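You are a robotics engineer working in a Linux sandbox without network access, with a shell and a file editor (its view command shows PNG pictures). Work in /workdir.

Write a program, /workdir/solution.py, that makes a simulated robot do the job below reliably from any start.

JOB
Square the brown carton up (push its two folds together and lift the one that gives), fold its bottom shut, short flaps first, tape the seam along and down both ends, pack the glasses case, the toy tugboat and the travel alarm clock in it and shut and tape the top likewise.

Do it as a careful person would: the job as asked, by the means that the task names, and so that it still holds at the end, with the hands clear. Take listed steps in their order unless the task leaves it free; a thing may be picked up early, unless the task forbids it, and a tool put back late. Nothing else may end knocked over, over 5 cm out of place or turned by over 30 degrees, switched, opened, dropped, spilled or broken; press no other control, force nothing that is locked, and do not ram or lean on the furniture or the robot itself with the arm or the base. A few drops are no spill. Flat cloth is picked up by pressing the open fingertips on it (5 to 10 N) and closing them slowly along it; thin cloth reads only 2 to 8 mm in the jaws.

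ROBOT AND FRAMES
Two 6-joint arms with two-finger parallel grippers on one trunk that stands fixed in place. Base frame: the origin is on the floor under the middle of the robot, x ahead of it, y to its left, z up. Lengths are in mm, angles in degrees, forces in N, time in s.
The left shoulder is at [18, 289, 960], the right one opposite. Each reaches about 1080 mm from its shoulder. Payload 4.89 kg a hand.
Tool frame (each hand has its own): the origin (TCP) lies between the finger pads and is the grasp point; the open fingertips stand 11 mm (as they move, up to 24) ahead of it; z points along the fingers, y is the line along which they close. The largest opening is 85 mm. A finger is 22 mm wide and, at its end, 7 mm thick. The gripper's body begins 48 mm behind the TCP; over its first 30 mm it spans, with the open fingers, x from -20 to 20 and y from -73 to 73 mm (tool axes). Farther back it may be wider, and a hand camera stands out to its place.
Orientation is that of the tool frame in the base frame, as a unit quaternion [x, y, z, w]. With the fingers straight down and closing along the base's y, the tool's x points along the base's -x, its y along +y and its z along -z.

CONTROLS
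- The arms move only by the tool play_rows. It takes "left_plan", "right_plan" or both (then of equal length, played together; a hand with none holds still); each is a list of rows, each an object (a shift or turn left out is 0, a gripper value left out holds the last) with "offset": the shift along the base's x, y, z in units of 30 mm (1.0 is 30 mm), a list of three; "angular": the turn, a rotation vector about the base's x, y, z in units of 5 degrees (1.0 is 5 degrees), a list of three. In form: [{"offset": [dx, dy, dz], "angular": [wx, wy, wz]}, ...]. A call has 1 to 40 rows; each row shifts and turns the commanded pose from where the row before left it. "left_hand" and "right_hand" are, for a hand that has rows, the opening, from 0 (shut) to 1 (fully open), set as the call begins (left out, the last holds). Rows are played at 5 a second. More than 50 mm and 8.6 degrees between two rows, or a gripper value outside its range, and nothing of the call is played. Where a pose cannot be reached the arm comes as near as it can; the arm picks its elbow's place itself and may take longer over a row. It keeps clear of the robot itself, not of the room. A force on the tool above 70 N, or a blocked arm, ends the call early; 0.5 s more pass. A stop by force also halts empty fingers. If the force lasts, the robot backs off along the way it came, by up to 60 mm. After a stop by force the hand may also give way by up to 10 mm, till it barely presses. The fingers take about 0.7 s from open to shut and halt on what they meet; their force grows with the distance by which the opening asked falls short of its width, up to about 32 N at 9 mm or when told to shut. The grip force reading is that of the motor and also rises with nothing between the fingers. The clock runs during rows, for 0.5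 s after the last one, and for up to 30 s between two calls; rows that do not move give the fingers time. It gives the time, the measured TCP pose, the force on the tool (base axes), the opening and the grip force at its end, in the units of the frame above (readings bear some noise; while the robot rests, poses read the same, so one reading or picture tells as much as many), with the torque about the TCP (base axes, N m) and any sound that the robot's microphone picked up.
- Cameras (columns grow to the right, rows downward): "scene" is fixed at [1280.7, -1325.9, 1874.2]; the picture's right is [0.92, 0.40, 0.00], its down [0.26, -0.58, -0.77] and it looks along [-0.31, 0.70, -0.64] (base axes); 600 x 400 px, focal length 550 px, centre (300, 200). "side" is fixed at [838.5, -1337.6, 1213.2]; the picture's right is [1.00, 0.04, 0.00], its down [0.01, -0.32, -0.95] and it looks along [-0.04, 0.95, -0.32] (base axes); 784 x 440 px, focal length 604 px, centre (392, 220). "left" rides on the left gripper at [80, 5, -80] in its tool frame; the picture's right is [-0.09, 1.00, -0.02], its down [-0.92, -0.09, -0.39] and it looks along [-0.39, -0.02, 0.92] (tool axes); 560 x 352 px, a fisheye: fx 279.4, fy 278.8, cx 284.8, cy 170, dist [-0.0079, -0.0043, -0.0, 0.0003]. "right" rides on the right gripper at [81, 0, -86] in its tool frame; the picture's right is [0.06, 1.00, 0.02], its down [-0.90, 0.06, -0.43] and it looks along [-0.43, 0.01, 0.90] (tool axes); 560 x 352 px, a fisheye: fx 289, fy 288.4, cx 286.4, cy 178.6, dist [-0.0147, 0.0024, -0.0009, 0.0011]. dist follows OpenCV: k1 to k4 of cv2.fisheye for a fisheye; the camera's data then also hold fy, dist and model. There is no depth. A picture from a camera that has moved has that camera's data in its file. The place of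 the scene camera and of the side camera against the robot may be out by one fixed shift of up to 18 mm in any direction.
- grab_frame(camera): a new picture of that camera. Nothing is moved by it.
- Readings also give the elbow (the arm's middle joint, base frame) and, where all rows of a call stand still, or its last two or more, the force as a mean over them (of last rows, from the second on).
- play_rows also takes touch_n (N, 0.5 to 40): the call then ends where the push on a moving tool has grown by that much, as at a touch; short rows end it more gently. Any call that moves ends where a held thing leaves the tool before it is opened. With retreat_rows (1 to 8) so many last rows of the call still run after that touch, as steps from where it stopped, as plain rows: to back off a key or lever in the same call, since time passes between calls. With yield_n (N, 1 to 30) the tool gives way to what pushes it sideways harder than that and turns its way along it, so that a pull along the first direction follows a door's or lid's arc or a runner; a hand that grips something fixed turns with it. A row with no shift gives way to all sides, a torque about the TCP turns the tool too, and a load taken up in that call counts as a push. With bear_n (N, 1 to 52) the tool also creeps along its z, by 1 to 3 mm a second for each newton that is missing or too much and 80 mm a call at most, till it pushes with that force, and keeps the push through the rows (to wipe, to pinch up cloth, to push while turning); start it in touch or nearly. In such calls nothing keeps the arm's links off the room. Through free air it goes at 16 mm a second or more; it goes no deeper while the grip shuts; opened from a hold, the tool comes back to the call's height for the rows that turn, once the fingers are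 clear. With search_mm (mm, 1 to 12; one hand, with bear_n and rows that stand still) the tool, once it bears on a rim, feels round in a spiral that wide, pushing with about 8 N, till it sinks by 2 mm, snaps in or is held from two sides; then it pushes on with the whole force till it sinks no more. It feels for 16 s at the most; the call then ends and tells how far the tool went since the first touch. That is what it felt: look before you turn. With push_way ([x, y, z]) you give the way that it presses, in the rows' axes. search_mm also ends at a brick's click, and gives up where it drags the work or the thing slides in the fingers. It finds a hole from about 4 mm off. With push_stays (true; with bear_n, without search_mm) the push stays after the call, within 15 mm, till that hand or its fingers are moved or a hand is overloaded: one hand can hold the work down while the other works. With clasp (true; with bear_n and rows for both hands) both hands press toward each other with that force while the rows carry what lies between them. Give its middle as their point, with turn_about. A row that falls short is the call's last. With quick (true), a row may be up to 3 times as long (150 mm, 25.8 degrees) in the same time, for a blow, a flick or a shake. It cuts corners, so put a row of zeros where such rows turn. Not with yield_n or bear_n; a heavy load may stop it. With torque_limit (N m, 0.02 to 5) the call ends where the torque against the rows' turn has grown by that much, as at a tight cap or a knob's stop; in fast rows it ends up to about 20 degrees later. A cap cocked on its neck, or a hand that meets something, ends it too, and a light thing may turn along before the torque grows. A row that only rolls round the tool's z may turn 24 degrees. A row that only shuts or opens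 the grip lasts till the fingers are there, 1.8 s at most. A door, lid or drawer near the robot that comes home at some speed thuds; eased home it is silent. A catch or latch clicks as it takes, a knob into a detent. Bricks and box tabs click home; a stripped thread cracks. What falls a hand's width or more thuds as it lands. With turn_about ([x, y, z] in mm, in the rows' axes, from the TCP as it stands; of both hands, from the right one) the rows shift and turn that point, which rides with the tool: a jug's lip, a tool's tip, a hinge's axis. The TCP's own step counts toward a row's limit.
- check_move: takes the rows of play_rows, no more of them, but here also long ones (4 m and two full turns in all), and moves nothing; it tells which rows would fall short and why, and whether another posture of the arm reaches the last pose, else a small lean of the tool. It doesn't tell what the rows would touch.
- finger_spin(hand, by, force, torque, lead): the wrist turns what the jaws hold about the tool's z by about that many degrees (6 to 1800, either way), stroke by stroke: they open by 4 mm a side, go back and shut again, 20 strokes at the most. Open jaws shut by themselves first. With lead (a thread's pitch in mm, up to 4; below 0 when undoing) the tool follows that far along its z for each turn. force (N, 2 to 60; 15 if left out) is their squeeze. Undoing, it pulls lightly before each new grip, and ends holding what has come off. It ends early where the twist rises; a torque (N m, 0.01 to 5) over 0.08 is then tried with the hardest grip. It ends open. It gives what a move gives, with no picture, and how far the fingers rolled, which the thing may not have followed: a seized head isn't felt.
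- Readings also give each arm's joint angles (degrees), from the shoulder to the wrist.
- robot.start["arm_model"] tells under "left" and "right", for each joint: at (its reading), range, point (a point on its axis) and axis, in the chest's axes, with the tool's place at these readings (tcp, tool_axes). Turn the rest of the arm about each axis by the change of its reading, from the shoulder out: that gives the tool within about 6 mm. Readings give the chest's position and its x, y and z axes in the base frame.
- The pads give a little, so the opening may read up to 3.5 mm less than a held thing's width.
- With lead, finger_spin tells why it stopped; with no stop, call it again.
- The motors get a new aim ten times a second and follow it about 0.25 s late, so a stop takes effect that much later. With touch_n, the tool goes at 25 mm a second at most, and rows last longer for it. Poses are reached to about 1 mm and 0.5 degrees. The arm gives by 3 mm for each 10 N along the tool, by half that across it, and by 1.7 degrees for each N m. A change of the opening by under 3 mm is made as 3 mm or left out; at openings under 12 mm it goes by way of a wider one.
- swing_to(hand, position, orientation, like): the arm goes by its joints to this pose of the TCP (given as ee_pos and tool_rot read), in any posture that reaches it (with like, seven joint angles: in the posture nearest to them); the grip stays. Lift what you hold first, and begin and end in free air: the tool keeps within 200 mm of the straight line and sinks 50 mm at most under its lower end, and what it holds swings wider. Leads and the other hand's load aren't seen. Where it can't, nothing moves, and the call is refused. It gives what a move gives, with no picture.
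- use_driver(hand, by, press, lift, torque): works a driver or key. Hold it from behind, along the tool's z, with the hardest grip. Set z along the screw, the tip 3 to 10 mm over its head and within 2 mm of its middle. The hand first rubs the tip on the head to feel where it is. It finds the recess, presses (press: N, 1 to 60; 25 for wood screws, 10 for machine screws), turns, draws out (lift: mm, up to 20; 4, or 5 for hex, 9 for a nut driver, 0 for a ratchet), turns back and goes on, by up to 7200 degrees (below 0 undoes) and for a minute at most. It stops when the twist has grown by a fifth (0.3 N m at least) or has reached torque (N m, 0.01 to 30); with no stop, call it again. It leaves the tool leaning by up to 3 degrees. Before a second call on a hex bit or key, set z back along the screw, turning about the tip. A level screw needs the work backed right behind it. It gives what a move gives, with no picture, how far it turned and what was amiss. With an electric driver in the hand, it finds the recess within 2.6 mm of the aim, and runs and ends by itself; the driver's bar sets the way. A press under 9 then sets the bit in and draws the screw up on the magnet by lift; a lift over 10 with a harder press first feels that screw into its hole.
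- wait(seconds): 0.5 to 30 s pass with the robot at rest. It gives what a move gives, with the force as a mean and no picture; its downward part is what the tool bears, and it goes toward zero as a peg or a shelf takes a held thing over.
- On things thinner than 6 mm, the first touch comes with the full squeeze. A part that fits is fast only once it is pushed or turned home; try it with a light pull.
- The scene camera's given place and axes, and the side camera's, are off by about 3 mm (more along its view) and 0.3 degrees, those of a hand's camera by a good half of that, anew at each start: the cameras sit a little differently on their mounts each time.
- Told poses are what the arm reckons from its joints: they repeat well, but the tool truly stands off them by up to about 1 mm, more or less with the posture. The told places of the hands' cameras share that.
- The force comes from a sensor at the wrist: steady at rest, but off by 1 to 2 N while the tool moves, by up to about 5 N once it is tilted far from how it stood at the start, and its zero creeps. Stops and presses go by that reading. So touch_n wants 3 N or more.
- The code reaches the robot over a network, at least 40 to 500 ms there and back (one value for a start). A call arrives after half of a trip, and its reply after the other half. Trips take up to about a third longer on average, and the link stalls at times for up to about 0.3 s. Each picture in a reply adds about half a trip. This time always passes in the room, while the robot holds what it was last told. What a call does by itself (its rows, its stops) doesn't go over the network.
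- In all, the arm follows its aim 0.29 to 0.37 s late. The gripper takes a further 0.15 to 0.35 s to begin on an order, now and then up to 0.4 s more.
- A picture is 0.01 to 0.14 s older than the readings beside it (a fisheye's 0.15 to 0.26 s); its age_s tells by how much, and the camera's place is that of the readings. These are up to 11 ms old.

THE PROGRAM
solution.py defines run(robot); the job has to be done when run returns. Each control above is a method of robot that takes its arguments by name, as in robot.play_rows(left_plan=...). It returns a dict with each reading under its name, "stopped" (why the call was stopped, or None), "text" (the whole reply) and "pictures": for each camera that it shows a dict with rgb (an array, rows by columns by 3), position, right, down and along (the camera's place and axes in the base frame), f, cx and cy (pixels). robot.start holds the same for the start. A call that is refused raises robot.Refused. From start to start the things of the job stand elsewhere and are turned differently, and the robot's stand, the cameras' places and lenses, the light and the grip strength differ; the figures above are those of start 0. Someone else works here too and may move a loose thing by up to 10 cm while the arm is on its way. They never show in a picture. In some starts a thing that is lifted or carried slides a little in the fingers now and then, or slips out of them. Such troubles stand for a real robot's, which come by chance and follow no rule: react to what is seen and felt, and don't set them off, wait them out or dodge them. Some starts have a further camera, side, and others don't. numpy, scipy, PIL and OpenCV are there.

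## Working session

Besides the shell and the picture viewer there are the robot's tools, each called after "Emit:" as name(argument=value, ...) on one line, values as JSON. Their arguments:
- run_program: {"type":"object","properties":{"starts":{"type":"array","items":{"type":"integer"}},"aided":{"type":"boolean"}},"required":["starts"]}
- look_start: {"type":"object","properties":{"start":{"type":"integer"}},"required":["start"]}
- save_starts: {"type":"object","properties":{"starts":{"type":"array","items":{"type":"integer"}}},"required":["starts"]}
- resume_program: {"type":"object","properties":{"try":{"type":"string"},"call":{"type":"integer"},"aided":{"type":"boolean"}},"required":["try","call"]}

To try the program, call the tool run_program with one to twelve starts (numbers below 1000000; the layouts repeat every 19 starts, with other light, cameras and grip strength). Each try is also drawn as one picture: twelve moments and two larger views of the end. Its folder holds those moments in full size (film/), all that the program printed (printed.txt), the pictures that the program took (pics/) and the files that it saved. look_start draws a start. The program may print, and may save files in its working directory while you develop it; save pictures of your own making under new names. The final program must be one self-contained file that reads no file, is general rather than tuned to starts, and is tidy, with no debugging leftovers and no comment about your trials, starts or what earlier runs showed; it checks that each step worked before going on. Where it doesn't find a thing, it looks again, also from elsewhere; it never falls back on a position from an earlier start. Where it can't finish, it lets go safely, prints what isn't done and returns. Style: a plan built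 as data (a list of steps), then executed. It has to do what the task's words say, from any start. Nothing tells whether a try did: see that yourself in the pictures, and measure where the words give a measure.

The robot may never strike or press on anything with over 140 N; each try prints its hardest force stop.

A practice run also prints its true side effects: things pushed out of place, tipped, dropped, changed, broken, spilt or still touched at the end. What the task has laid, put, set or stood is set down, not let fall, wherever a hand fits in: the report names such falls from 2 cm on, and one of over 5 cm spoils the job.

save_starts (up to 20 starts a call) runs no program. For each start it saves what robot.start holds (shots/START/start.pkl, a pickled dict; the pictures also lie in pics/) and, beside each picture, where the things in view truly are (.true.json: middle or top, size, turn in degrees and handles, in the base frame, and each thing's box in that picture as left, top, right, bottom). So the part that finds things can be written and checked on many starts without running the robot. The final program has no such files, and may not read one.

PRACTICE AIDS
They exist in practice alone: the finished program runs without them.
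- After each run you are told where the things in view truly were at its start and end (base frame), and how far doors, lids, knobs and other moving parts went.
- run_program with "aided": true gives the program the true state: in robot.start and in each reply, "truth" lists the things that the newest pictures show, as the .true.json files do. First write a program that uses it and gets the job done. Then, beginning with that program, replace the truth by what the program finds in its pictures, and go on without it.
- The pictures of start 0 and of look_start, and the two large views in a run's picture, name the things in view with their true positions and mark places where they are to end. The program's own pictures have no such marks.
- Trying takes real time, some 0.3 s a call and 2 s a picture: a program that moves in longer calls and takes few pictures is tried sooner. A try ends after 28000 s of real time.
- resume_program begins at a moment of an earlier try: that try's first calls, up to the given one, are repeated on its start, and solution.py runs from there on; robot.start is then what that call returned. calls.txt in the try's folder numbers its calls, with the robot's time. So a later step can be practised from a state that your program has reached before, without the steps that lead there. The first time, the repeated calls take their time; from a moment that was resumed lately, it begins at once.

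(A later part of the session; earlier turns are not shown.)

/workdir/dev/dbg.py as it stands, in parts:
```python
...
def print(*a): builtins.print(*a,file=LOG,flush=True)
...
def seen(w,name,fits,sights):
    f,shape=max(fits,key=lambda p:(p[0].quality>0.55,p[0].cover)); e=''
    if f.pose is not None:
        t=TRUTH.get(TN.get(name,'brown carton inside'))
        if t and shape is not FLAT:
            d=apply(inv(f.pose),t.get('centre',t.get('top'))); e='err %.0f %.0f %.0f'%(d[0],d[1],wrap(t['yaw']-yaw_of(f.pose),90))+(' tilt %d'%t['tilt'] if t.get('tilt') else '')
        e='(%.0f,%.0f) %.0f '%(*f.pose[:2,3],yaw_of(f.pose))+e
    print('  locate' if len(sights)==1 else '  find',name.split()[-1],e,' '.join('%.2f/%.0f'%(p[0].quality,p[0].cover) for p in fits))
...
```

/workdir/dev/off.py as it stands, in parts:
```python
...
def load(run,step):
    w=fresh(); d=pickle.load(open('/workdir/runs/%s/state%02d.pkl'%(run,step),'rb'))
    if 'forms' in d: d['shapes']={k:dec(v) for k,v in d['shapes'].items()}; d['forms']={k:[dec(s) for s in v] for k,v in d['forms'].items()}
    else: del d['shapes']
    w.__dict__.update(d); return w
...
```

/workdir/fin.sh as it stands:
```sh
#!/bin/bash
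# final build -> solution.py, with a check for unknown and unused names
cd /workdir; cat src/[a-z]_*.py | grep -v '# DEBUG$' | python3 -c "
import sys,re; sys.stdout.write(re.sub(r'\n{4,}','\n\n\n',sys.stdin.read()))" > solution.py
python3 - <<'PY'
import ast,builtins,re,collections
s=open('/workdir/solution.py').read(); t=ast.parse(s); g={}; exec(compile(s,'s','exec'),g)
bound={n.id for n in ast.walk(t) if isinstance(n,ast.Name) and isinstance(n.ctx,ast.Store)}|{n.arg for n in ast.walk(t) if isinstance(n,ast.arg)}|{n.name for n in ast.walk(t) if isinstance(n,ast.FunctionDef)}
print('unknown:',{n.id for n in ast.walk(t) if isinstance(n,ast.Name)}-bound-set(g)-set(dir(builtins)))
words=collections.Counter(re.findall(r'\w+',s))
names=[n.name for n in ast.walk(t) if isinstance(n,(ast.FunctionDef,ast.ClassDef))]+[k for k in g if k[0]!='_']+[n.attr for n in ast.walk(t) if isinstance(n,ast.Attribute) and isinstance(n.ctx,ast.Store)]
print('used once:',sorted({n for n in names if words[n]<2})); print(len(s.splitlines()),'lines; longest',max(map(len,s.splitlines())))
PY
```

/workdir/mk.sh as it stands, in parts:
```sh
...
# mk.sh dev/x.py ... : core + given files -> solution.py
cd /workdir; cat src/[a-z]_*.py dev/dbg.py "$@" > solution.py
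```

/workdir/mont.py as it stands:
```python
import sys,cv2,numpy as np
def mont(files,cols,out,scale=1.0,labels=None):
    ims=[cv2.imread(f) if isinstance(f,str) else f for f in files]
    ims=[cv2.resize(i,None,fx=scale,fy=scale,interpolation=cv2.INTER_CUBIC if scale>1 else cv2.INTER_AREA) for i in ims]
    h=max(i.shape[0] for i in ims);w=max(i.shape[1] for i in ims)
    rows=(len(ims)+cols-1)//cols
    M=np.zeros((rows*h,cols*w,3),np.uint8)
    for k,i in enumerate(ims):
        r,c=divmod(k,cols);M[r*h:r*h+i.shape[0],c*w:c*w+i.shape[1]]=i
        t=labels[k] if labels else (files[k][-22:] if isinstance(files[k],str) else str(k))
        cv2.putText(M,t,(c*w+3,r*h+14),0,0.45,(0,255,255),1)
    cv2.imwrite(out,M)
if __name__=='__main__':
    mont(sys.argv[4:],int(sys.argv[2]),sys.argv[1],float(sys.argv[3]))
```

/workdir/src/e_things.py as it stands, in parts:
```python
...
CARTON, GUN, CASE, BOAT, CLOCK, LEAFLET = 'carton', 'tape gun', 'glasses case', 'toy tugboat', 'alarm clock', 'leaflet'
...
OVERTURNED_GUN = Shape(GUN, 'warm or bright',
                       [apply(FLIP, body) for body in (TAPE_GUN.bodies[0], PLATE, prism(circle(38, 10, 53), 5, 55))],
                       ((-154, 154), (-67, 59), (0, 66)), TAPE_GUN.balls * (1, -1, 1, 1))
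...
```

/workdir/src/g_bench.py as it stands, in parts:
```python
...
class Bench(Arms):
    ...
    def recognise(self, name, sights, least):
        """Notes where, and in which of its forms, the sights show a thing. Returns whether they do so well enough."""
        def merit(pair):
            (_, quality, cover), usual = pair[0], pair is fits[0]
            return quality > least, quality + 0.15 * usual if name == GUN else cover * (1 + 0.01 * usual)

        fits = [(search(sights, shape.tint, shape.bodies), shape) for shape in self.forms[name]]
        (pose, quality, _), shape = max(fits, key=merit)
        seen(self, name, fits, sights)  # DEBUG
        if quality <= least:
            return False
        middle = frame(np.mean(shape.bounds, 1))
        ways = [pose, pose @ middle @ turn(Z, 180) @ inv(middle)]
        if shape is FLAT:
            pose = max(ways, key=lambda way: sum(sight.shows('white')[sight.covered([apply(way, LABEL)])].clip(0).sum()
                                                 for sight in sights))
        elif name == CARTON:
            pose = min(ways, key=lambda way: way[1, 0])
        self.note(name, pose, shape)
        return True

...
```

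```bash
cd /workdir && python3 - <<'E'
import sys; sys.path.insert(0,'dev'); from ed import sub
sub('src/g_bench.py',("""            (_, quality, cover), usual = pair[0], pair is fits[0]
            return quality > least, quality + 0.15 * usual if name == GUN else cover * (1 + 0.01 * usual)
""","""            found, form = pair
            quality = found.quality - 0.25 * (form is OVERTURNED_GUN)
            return quality > least, quality if name == GUN else found.cover * (1 + 0.01 * (pair is fits[0]))
"""),("""        (pose, quality, _), shape = max(fits, key=merit)
        seen(self, name, fits, sights)  # DEBUG
        if quality <= least:
""","""        (pose, _, _), shape = best = max(fits, key=merit)
        seen(self, name, fits, sights)  # DEBUG
        if not merit(best)[0]:
"""))
sub('dev/dbg.py',("f,shape=max(fits,key=lambda p:(p[0].quality>0.55,p[0].cover)); e=''","f,shape=max(fits,key=lambda p:p[0].quality-.25*(p[1] is OVERTURNED_GUN) if name==GUN else (p[0].quality>0.55,p[0].cover)); e=''"))
E
cat kv.sh; time ./kv.sh
```

```text
#!/bin/bash
V=1 /workdir/kine.sh "$@" | sed 's/; x[0-9]*//g; s/glasses //g; s/alarm //g; s/toy //g; s/ 7[0-9][0-9]\.\]/]/g; s/work .*flat[^;]*//; s/park //g; s/\[[-0-9 ]*\] -*[0-9]* //g'
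0 ok sim 962 cpu 29 ; case left 0.45; clock right 0.78
1 ok sim 1039 cpu 28 ; case left 0.4; tugboat left 0.84; clock right 0.85; draw tape gun fingering right by (-130,-5) to 1023
2 ok sim 982 cpu 35 ; case left 0.42; tugboat left 0.76; clock left 0.47
3 ok sim 1132 cpu 25 ; case right 0.41; tugboat left 0.68; clock left 0.76; draw tape gun fingering right by (-128,20) to 986; draw tape gun fingering right by (-114,63) to 860; tape gun right 0.65
4 ok sim 943 cpu 27 ; case left 1.44; tape gun left 0.49
5 ok sim 1038 cpu 35 ; case left 0.31; tugboat left 0.76; clock left 0.87; tape gun right 0.32
6 ok sim 1071 cpu 32 ; case left 0.4; tugboat right 0.58; clock left 0.75; draw tape gun fingering right by (-130,2) to 868; tape gun right 0.38
7 ok sim 1146 cpu 28 ; case left 0.5; tugboat left 0.6; clock left 0.78; draw tape gun raking right by (-130,3) to 1035; case left 1.06; draw tape gun fingering right by (-130,3) to 905; tape gun right 1.39
8 ok sim 1034 cpu 21 ; case right 1.36; tugboat left 0.69; clock right 0.49; draw tape gun fingering right by (-116,59) to 984
9 ok sim 951 cpu 34 ; case left 0.3; tugboat left 1.02; clock left 0.66; draw tape gun fingering right by (-129,16) to 962; draw tape gun fingering right by (-127,-29) to 835
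10 ok sim 986 cpu 26 ; case left 0.31; tugboat left 0.72; clock left 0.88; draw tape gun fingering right by (-128,25) to 1003
11 ok sim 1203 cpu 28 ; case left 0.73; tugboat right 1.32; clock left 1.09; draw tape gun raking left by (-130,-5) to 1006; draw tape gun fingering left by (-61,-115) to 973; draw tape gun fingering left by (-121,-49) to 875; tape gun right 0.85
12 ok sim 965 cpu 27 ; case left 0.65; clock left 0.8
13 ok sim 957 cpu 36 ; case left 0.89; tugboat right 0.72; clock right 0.83
14 ok sim 976 cpu 24 ; case left 0.39; tugboat left 0.86; clock left 0.93; draw tape gun fingering right by (-130,5) to 998
15 FAIL tape the bottom: the tape gun lies out of reach sim 355 cpu 12 ; case right 0.76; tugboat left 1.65; clock left 1.41
16 ok sim 1038 cpu 23 ; case left 0.62; tugboat left 0.47; clock right 0.89; draw tape gun fingering right by (-126,31) to 1019
17 ok sim 959 cpu 24 ; tugboat left 0.65; clock left 0.82; draw tape gun fingering right by (-128,25) to 960
18 ok sim 1082 cpu 25 ; case left 1.15; tugboat right 0.95; clock left 1.34; draw tape gun fingering right by (-130,-7) to 1002; tape gun right 1.01
real	4m36.636s
user	8m31.175s
sys	0m10.491s
```

```bash
cd /workdir && ./fin.sh; python3 - <<'E'
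import json,glob
for n in (15,11,7,3,1):
    seen={}
    for p in glob.glob('/workdir/shots/%d/pics/*.true.json'%n):
        t=json.load(open(p)); t=t.get('things',t) if isinstance(t,dict) else t
        for x in t: seen[x['name']]=x
    print(n,[(k,v.get('centre',v.get('middle')),v.get('yaw'),v.get('handles')) for k,v in seen.items() if 'flap' not in k and 'wall' not in k and 'inside' not in k])
E
```

```text
unknown: {'trouble'}
used once: ['run']
1780 lines; longest 130
15 [('brown carton', [883.0, 82.0, 731.0], 119.0, None), ('glasses case', [603.0, 250.0, 745.0], -145.0, None), ('toy tugboat', [703.0, -50.0, 751.0], 24.0, None), ('travel alarm clock', [614.0, 59.0, 756.0], -160.0, None), ('leaflet', [878.0, 473.0, 862.0], 1.0, None)]
11 [('brown carton', [698.0, 188.0, 721.0], -12.0, None), ('glasses case', [437.0, -26.0, 735.0], -9.0, None), ('toy tugboat', [475.0, 148.0, 741.0], 106.0, None), ('travel alarm clock', [593.0, -22.0, 746.0], 133.0, None), ('leaflet', [785.0, 484.0, 852.0], -3.0, None)]
7 [('brown carton', [849.0, -256.0, 719.0], -50.0, None), ('glasses case', [608.0, 9.0, 733.0], -156.0, None), ('toy tugboat', [803.0, -33.0, 739.0], -137.0, None), ('travel alarm clock', [674.0, -100.0, 744.0], 56.0, None)]
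3 [('brown carton', [846.0, -347.0, 715.0], -61.0, None), ('glasses case', [855.0, -114.0, 729.0], 55.0, None), ('toy tugboat', [682.0, -221.0, 735.0], 66.0, None), ('travel alarm clock', [609.0, -111.0, 740.0], -102.0, None)]
1 [('brown carton', [782.0, -193.0, 716.0], -75.0, None), ('glasses case', [774.0, 12.0, 731.0], -25.0, None), ('toy tugboat', [642.0, -58.0, 737.0], -11.0, None), ('travel alarm clock', [547.0, -171.0, 742.0], 148.0, None)]
```

Emit:
look_start(start=15)

```text
time: 0.0
left_ee_pos: [624.7, 297.6, 985.4]
left_tool_rot: [0.0, 1.0, 0.0, 0.0]
left_contact_force: [0.0, 0.0, 0.0]
left_moment: [0.0, 0.0, 0.0]
left_opening: 85.2
left_gripper_force: 0.0
left_joint angles: [-1.2, 13.4, 0.0, 98.5, 111.9, 90.0, -1.2]
left_elbow: [157.9, 414.8, 1374.0]
right_ee_pos: [649.9, -153.3, 999.5]
right_tool_rot: [0.0, 1.0, 0.0, 0.0]
right_contact_force: [0.0, 0.0, 0.0]
right_moment: [0.0, 0.0, 0.0]
right_opening: 85.2
right_gripper_force: 0.1
right_joint angles: [12.4, 21.8, 0.0, 84.9, 106.7, 90.0, 12.4]
right_elbow: [213.1, -379.0, 1355.1]
chest position: [0.1, 0.1, 960.1]
chest axes: [[1.0, 0.0, 0.0], [0.0, 1.0, 0.0], [0.0, 0.0, 1.0]]
pictures: runs/062_start15/pics/000_scene.png, runs/062_start15/pics/000_right.png, runs/062_start15/pics/000_left.png, runs/062_start15/pics/000_side.png
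```

```bash
cd /workdir && python3 mont.py /tmp/a.png 2 1 runs/062_start15/pics/000_scene.png runs/062_start15/pics/000_side.png $(ls runs/058_start205/pics/*t.png | grep -v 000_ | head -2); python3 - <<'E'
import pickle,numpy as np
L=pickle.load(open('/workdir/data/layouts.pkl','rb'))
print(L[15]); print(L[11])
E
```

```text
{'table': (array([[ 9.99390827e-01, -3.48994967e-02,  0.00000000e+00,
         9.86008171e+02],
       [ 3.48994967e-02,  9.99390827e-01,  0.00000000e+00,
         2.62641535e+02],
       [ 0.00000000e+00,  0.00000000e+00,  1.00000000e+00,
         7.29000000e+02],
       [ 0.00000000e+00,  0.00000000e+00,  0.00000000e+00,
         1.00000000e+00]]), array([600., 350.])), 'glasses case': array([[-8.19152044e-01,  5.73576436e-01,  0.00000000e+00,
         6.03000000e+02],
       [-5.73576436e-01, -8.19152044e-01,  0.00000000e+00,
         2.50000000e+02],
       [ 0.00000000e+00,  0.00000000e+00,  1.00000000e+00,
         7.29000000e+02],
       [ 0.00000000e+00,  0.00000000e+00,  0.00000000e+00,
         1.00000000e+00]]), 'toy tugboat': array([[ 9.13545458e-01, -4.06736643e-01,  0.00000000e+00,
         7.03000000e+02],
       [ 4.06736643e-01,  9.13545458e-01,  0.00000000e+00,
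        -5.00000000e+01],
       [ 0.00000000e+00,  0.00000000e+00,  1.00000000e+00,
         7.29000000e+02],
       [ 0.00000000e+00,  0.00000000e+00,  0.00000000e+00,
         1.00000000e+00]]), 'travel alarm clock': array([[-9.39692621e-01,  3.42020143e-01,  0.00000000e+00,
         6.14000000e+02],
       [-3.42020143e-01, -9.39692621e-01,  0.00000000e+00,
         5.90000000e+01],
       [ 0.00000000e+00,  0.00000000e+00,  1.00000000e+00,
         7.29000000e+02],
       [ 0.00000000e+00,  0.00000000e+00,  0.00000000e+00,
         1.00000000e+00]]), 'brown carton': array([[-4.84809620e-01, -8.74619707e-01,  0.00000000e+00,
         8.83000000e+02],
       [ 8.74619707e-01, -4.84809620e-01,  0.00000000e+00,
         8.20000000e+01],
       [ 0.00000000e+00,  0.00000000e+00,  1.00000000e+00,
         7.29000000e+02],
       [ 0.00000000e+00,  0.00000000e+00,  0.00000000e+00,
         1.00000000e+00]]), 'red tape gun': array([[ 8.98794046e-01, -4.38371147e-01,  0.00000000e+00,
         1.36400000e+03],
       [ 4.38371147e-01,  8.98794046e-01,  0.00000000e+00,
         2.22000000e+02],
       [ 0.00000000e+00,  0.00000000e+00,  1.00000000e+00,
         7.29000000e+02],
       [ 0.00000000e+00,  0.00000000e+00,  0.00000000e+00,
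         1.00000000e+00]]), 'leaflet': array([[ 9.99847695e-01, -1.74524064e-02,  0.00000000e+00,
         8.78000000e+02],
       [ 1.74524064e-02,  9.99847695e-01,  0.00000000e+00,
         4.73000000e+02],
       [ 0.00000000e+00,  0.00000000e+00,  1.00000000e+00,
         7.29000000e+02],
       [ 0.00000000e+00,  0.00000000e+00,  0.00000000e+00,
         1.00000000e+00]])}
{'table': (array([[ 9.99847695e-01, -1.74524064e-02,  0.00000000e+00,
         8.45352267e+02],
       [ 1.74524064e-02,  9.99847695e-01,  0.00000000e+00,
         2.67577500e+02],
       [ 0.00000000e+00,  0.00000000e+00,  1.00000000e+00,
         7.19000000e+02],
       [ 0.00000000e+00,  0.00000000e+00,  0.00000000e+00,
         1.00000000e+00]]), array([600., 350.])), 'glasses case': array([[ 9.87688341e-01,  1.56434465e-01,  0.00000000e+00,
         4.37000000e+02],
       [-1.56434465e-01,  9.87688341e-01,  0.00000000e+00,
        -2.60000000e+01],
       [ 0.00000000e+00,  0.00000000e+00,  1.00000000e+00,
         7.19000000e+02],
       [ 0.00000000e+00,  0.00000000e+00,  0.00000000e+00,
         1.00000000e+00]]), 'toy tugboat': array([[-2.75637356e-01, -9.61261696e-01,  0.00000000e+00,
         4.75000000e+02],
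       [ 9.61261696e-01, -2.75637356e-01,  0.00000000e+00,
         1.48000000e+02],
       [ 0.00000000e+00,  0.00000000e+00,  1.00000000e+00,
         7.19000000e+02],
       [ 0.00000000e+00,  0.00000000e+00,  0.00000000e+00,
         1.00000000e+00]]), 'travel alarm clock': array([[-6.81998360e-01, -7.31353702e-01,  0.00000000e+00,
         5.93000000e+02],
       [ 7.31353702e-01, -6.81998360e-01,  0.00000000e+00,
        -2.20000000e+01],
       [ 0.00000000e+00,  0.00000000e+00,  1.00000000e+00,
         7.19000000e+02],
       [ 0.00000000e+00,  0.00000000e+00,  0.00000000e+00,
         1.00000000e+00]]), 'brown carton': array([[ 9.78147601e-01,  2.07911691e-01,  0.00000000e+00,
         6.98000000e+02],
       [-2.07911691e-01,  9.78147601e-01,  0.00000000e+00,
         1.88000000e+02],
       [ 0.00000000e+00,  0.00000000e+00,  1.00000000e+00,
         7.19000000e+02],
       [ 0.00000000e+00,  0.00000000e+00,  0.00000000e+00,
         1.00000000e+00]]), 'red tape gun': array([[-2.07911691e-01, -9.78147601e-01,  0.00000000e+00,
         1.18200000e+03],
       [ 9.78147601e-01, -2.07911691e-01,  0.00000000e+00,
         2.58000000e+02],
       [ 0.00000000e+00,  0.00000000e+00,  1.00000000e+00,
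         7.19000000e+02],
       [ 0.00000000e+00,  0.00000000e+00,  0.00000000e+00,
         1.00000000e+00]]), 'leaflet': array([[ 9.98629535e-01,  5.23359562e-02,  0.00000000e+00,
         7.85000000e+02],
       [-5.23359562e-02,  9.98629535e-01,  0.00000000e+00,
         4.85000000e+02],
       [ 0.00000000e+00,  0.00000000e+00,  1.00000000e+00,
         7.19000000e+02],
       [ 0.00000000e+00,  0.00000000e+00,  0.00000000e+00,
         1.00000000e+00]])}
```

View /tmp/a.png

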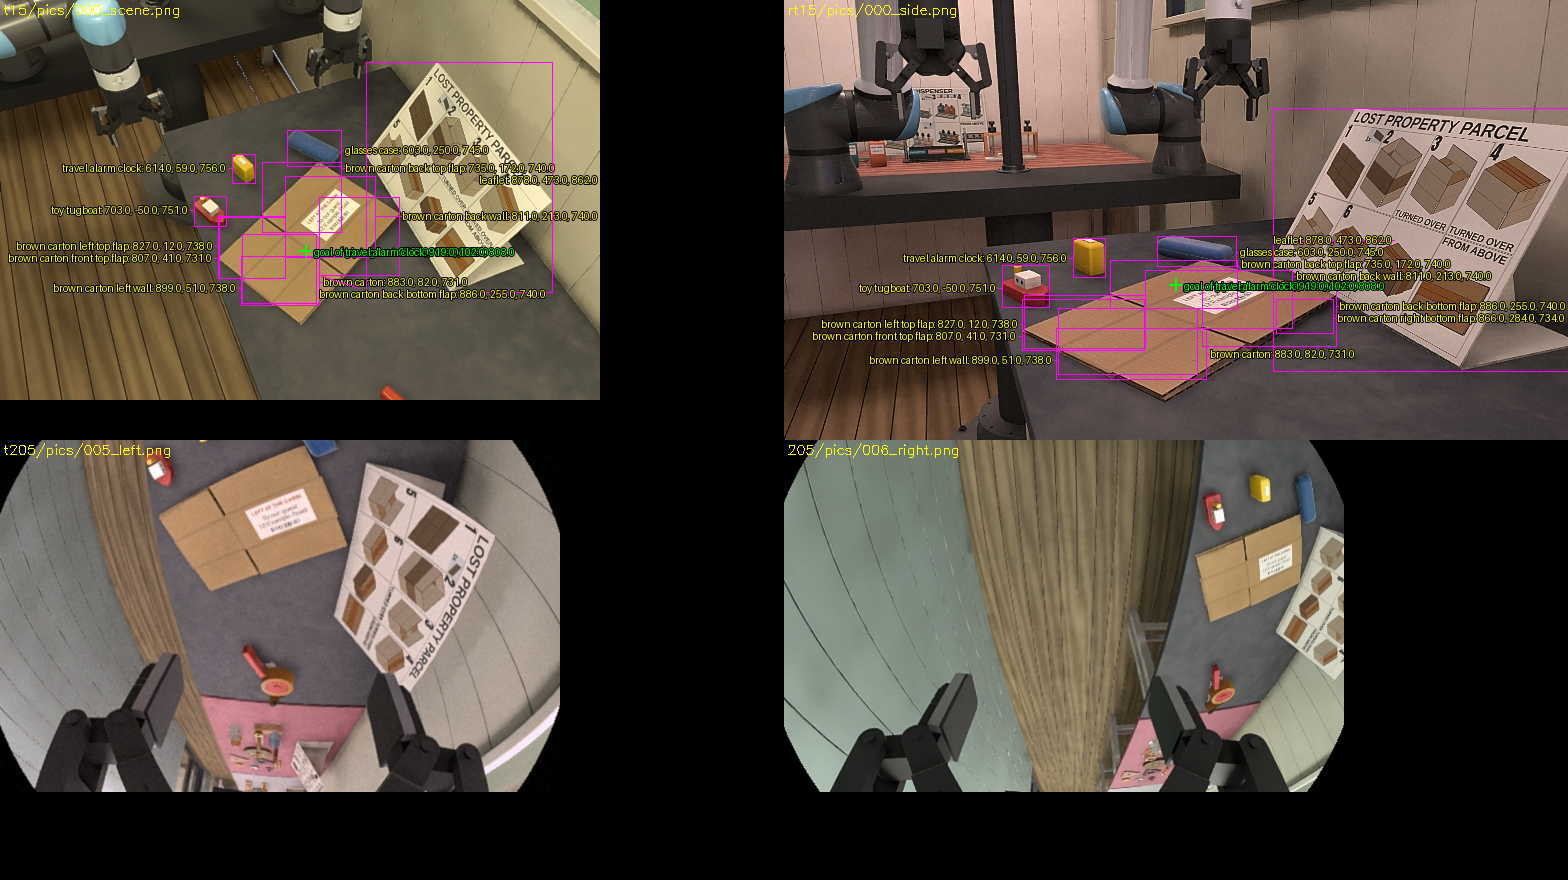

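```bash
cd /workdir && ./fin.sh && mkdir -p bak/063 && cp -r src solution.py bak/063/ && grep -c DEBUG solution.py; ls runs | tail -3
```

```text
unknown: {'trouble'}
used once: ['run']
1780 lines; longest 130
0
060_start217
061_start217
062_start15
```

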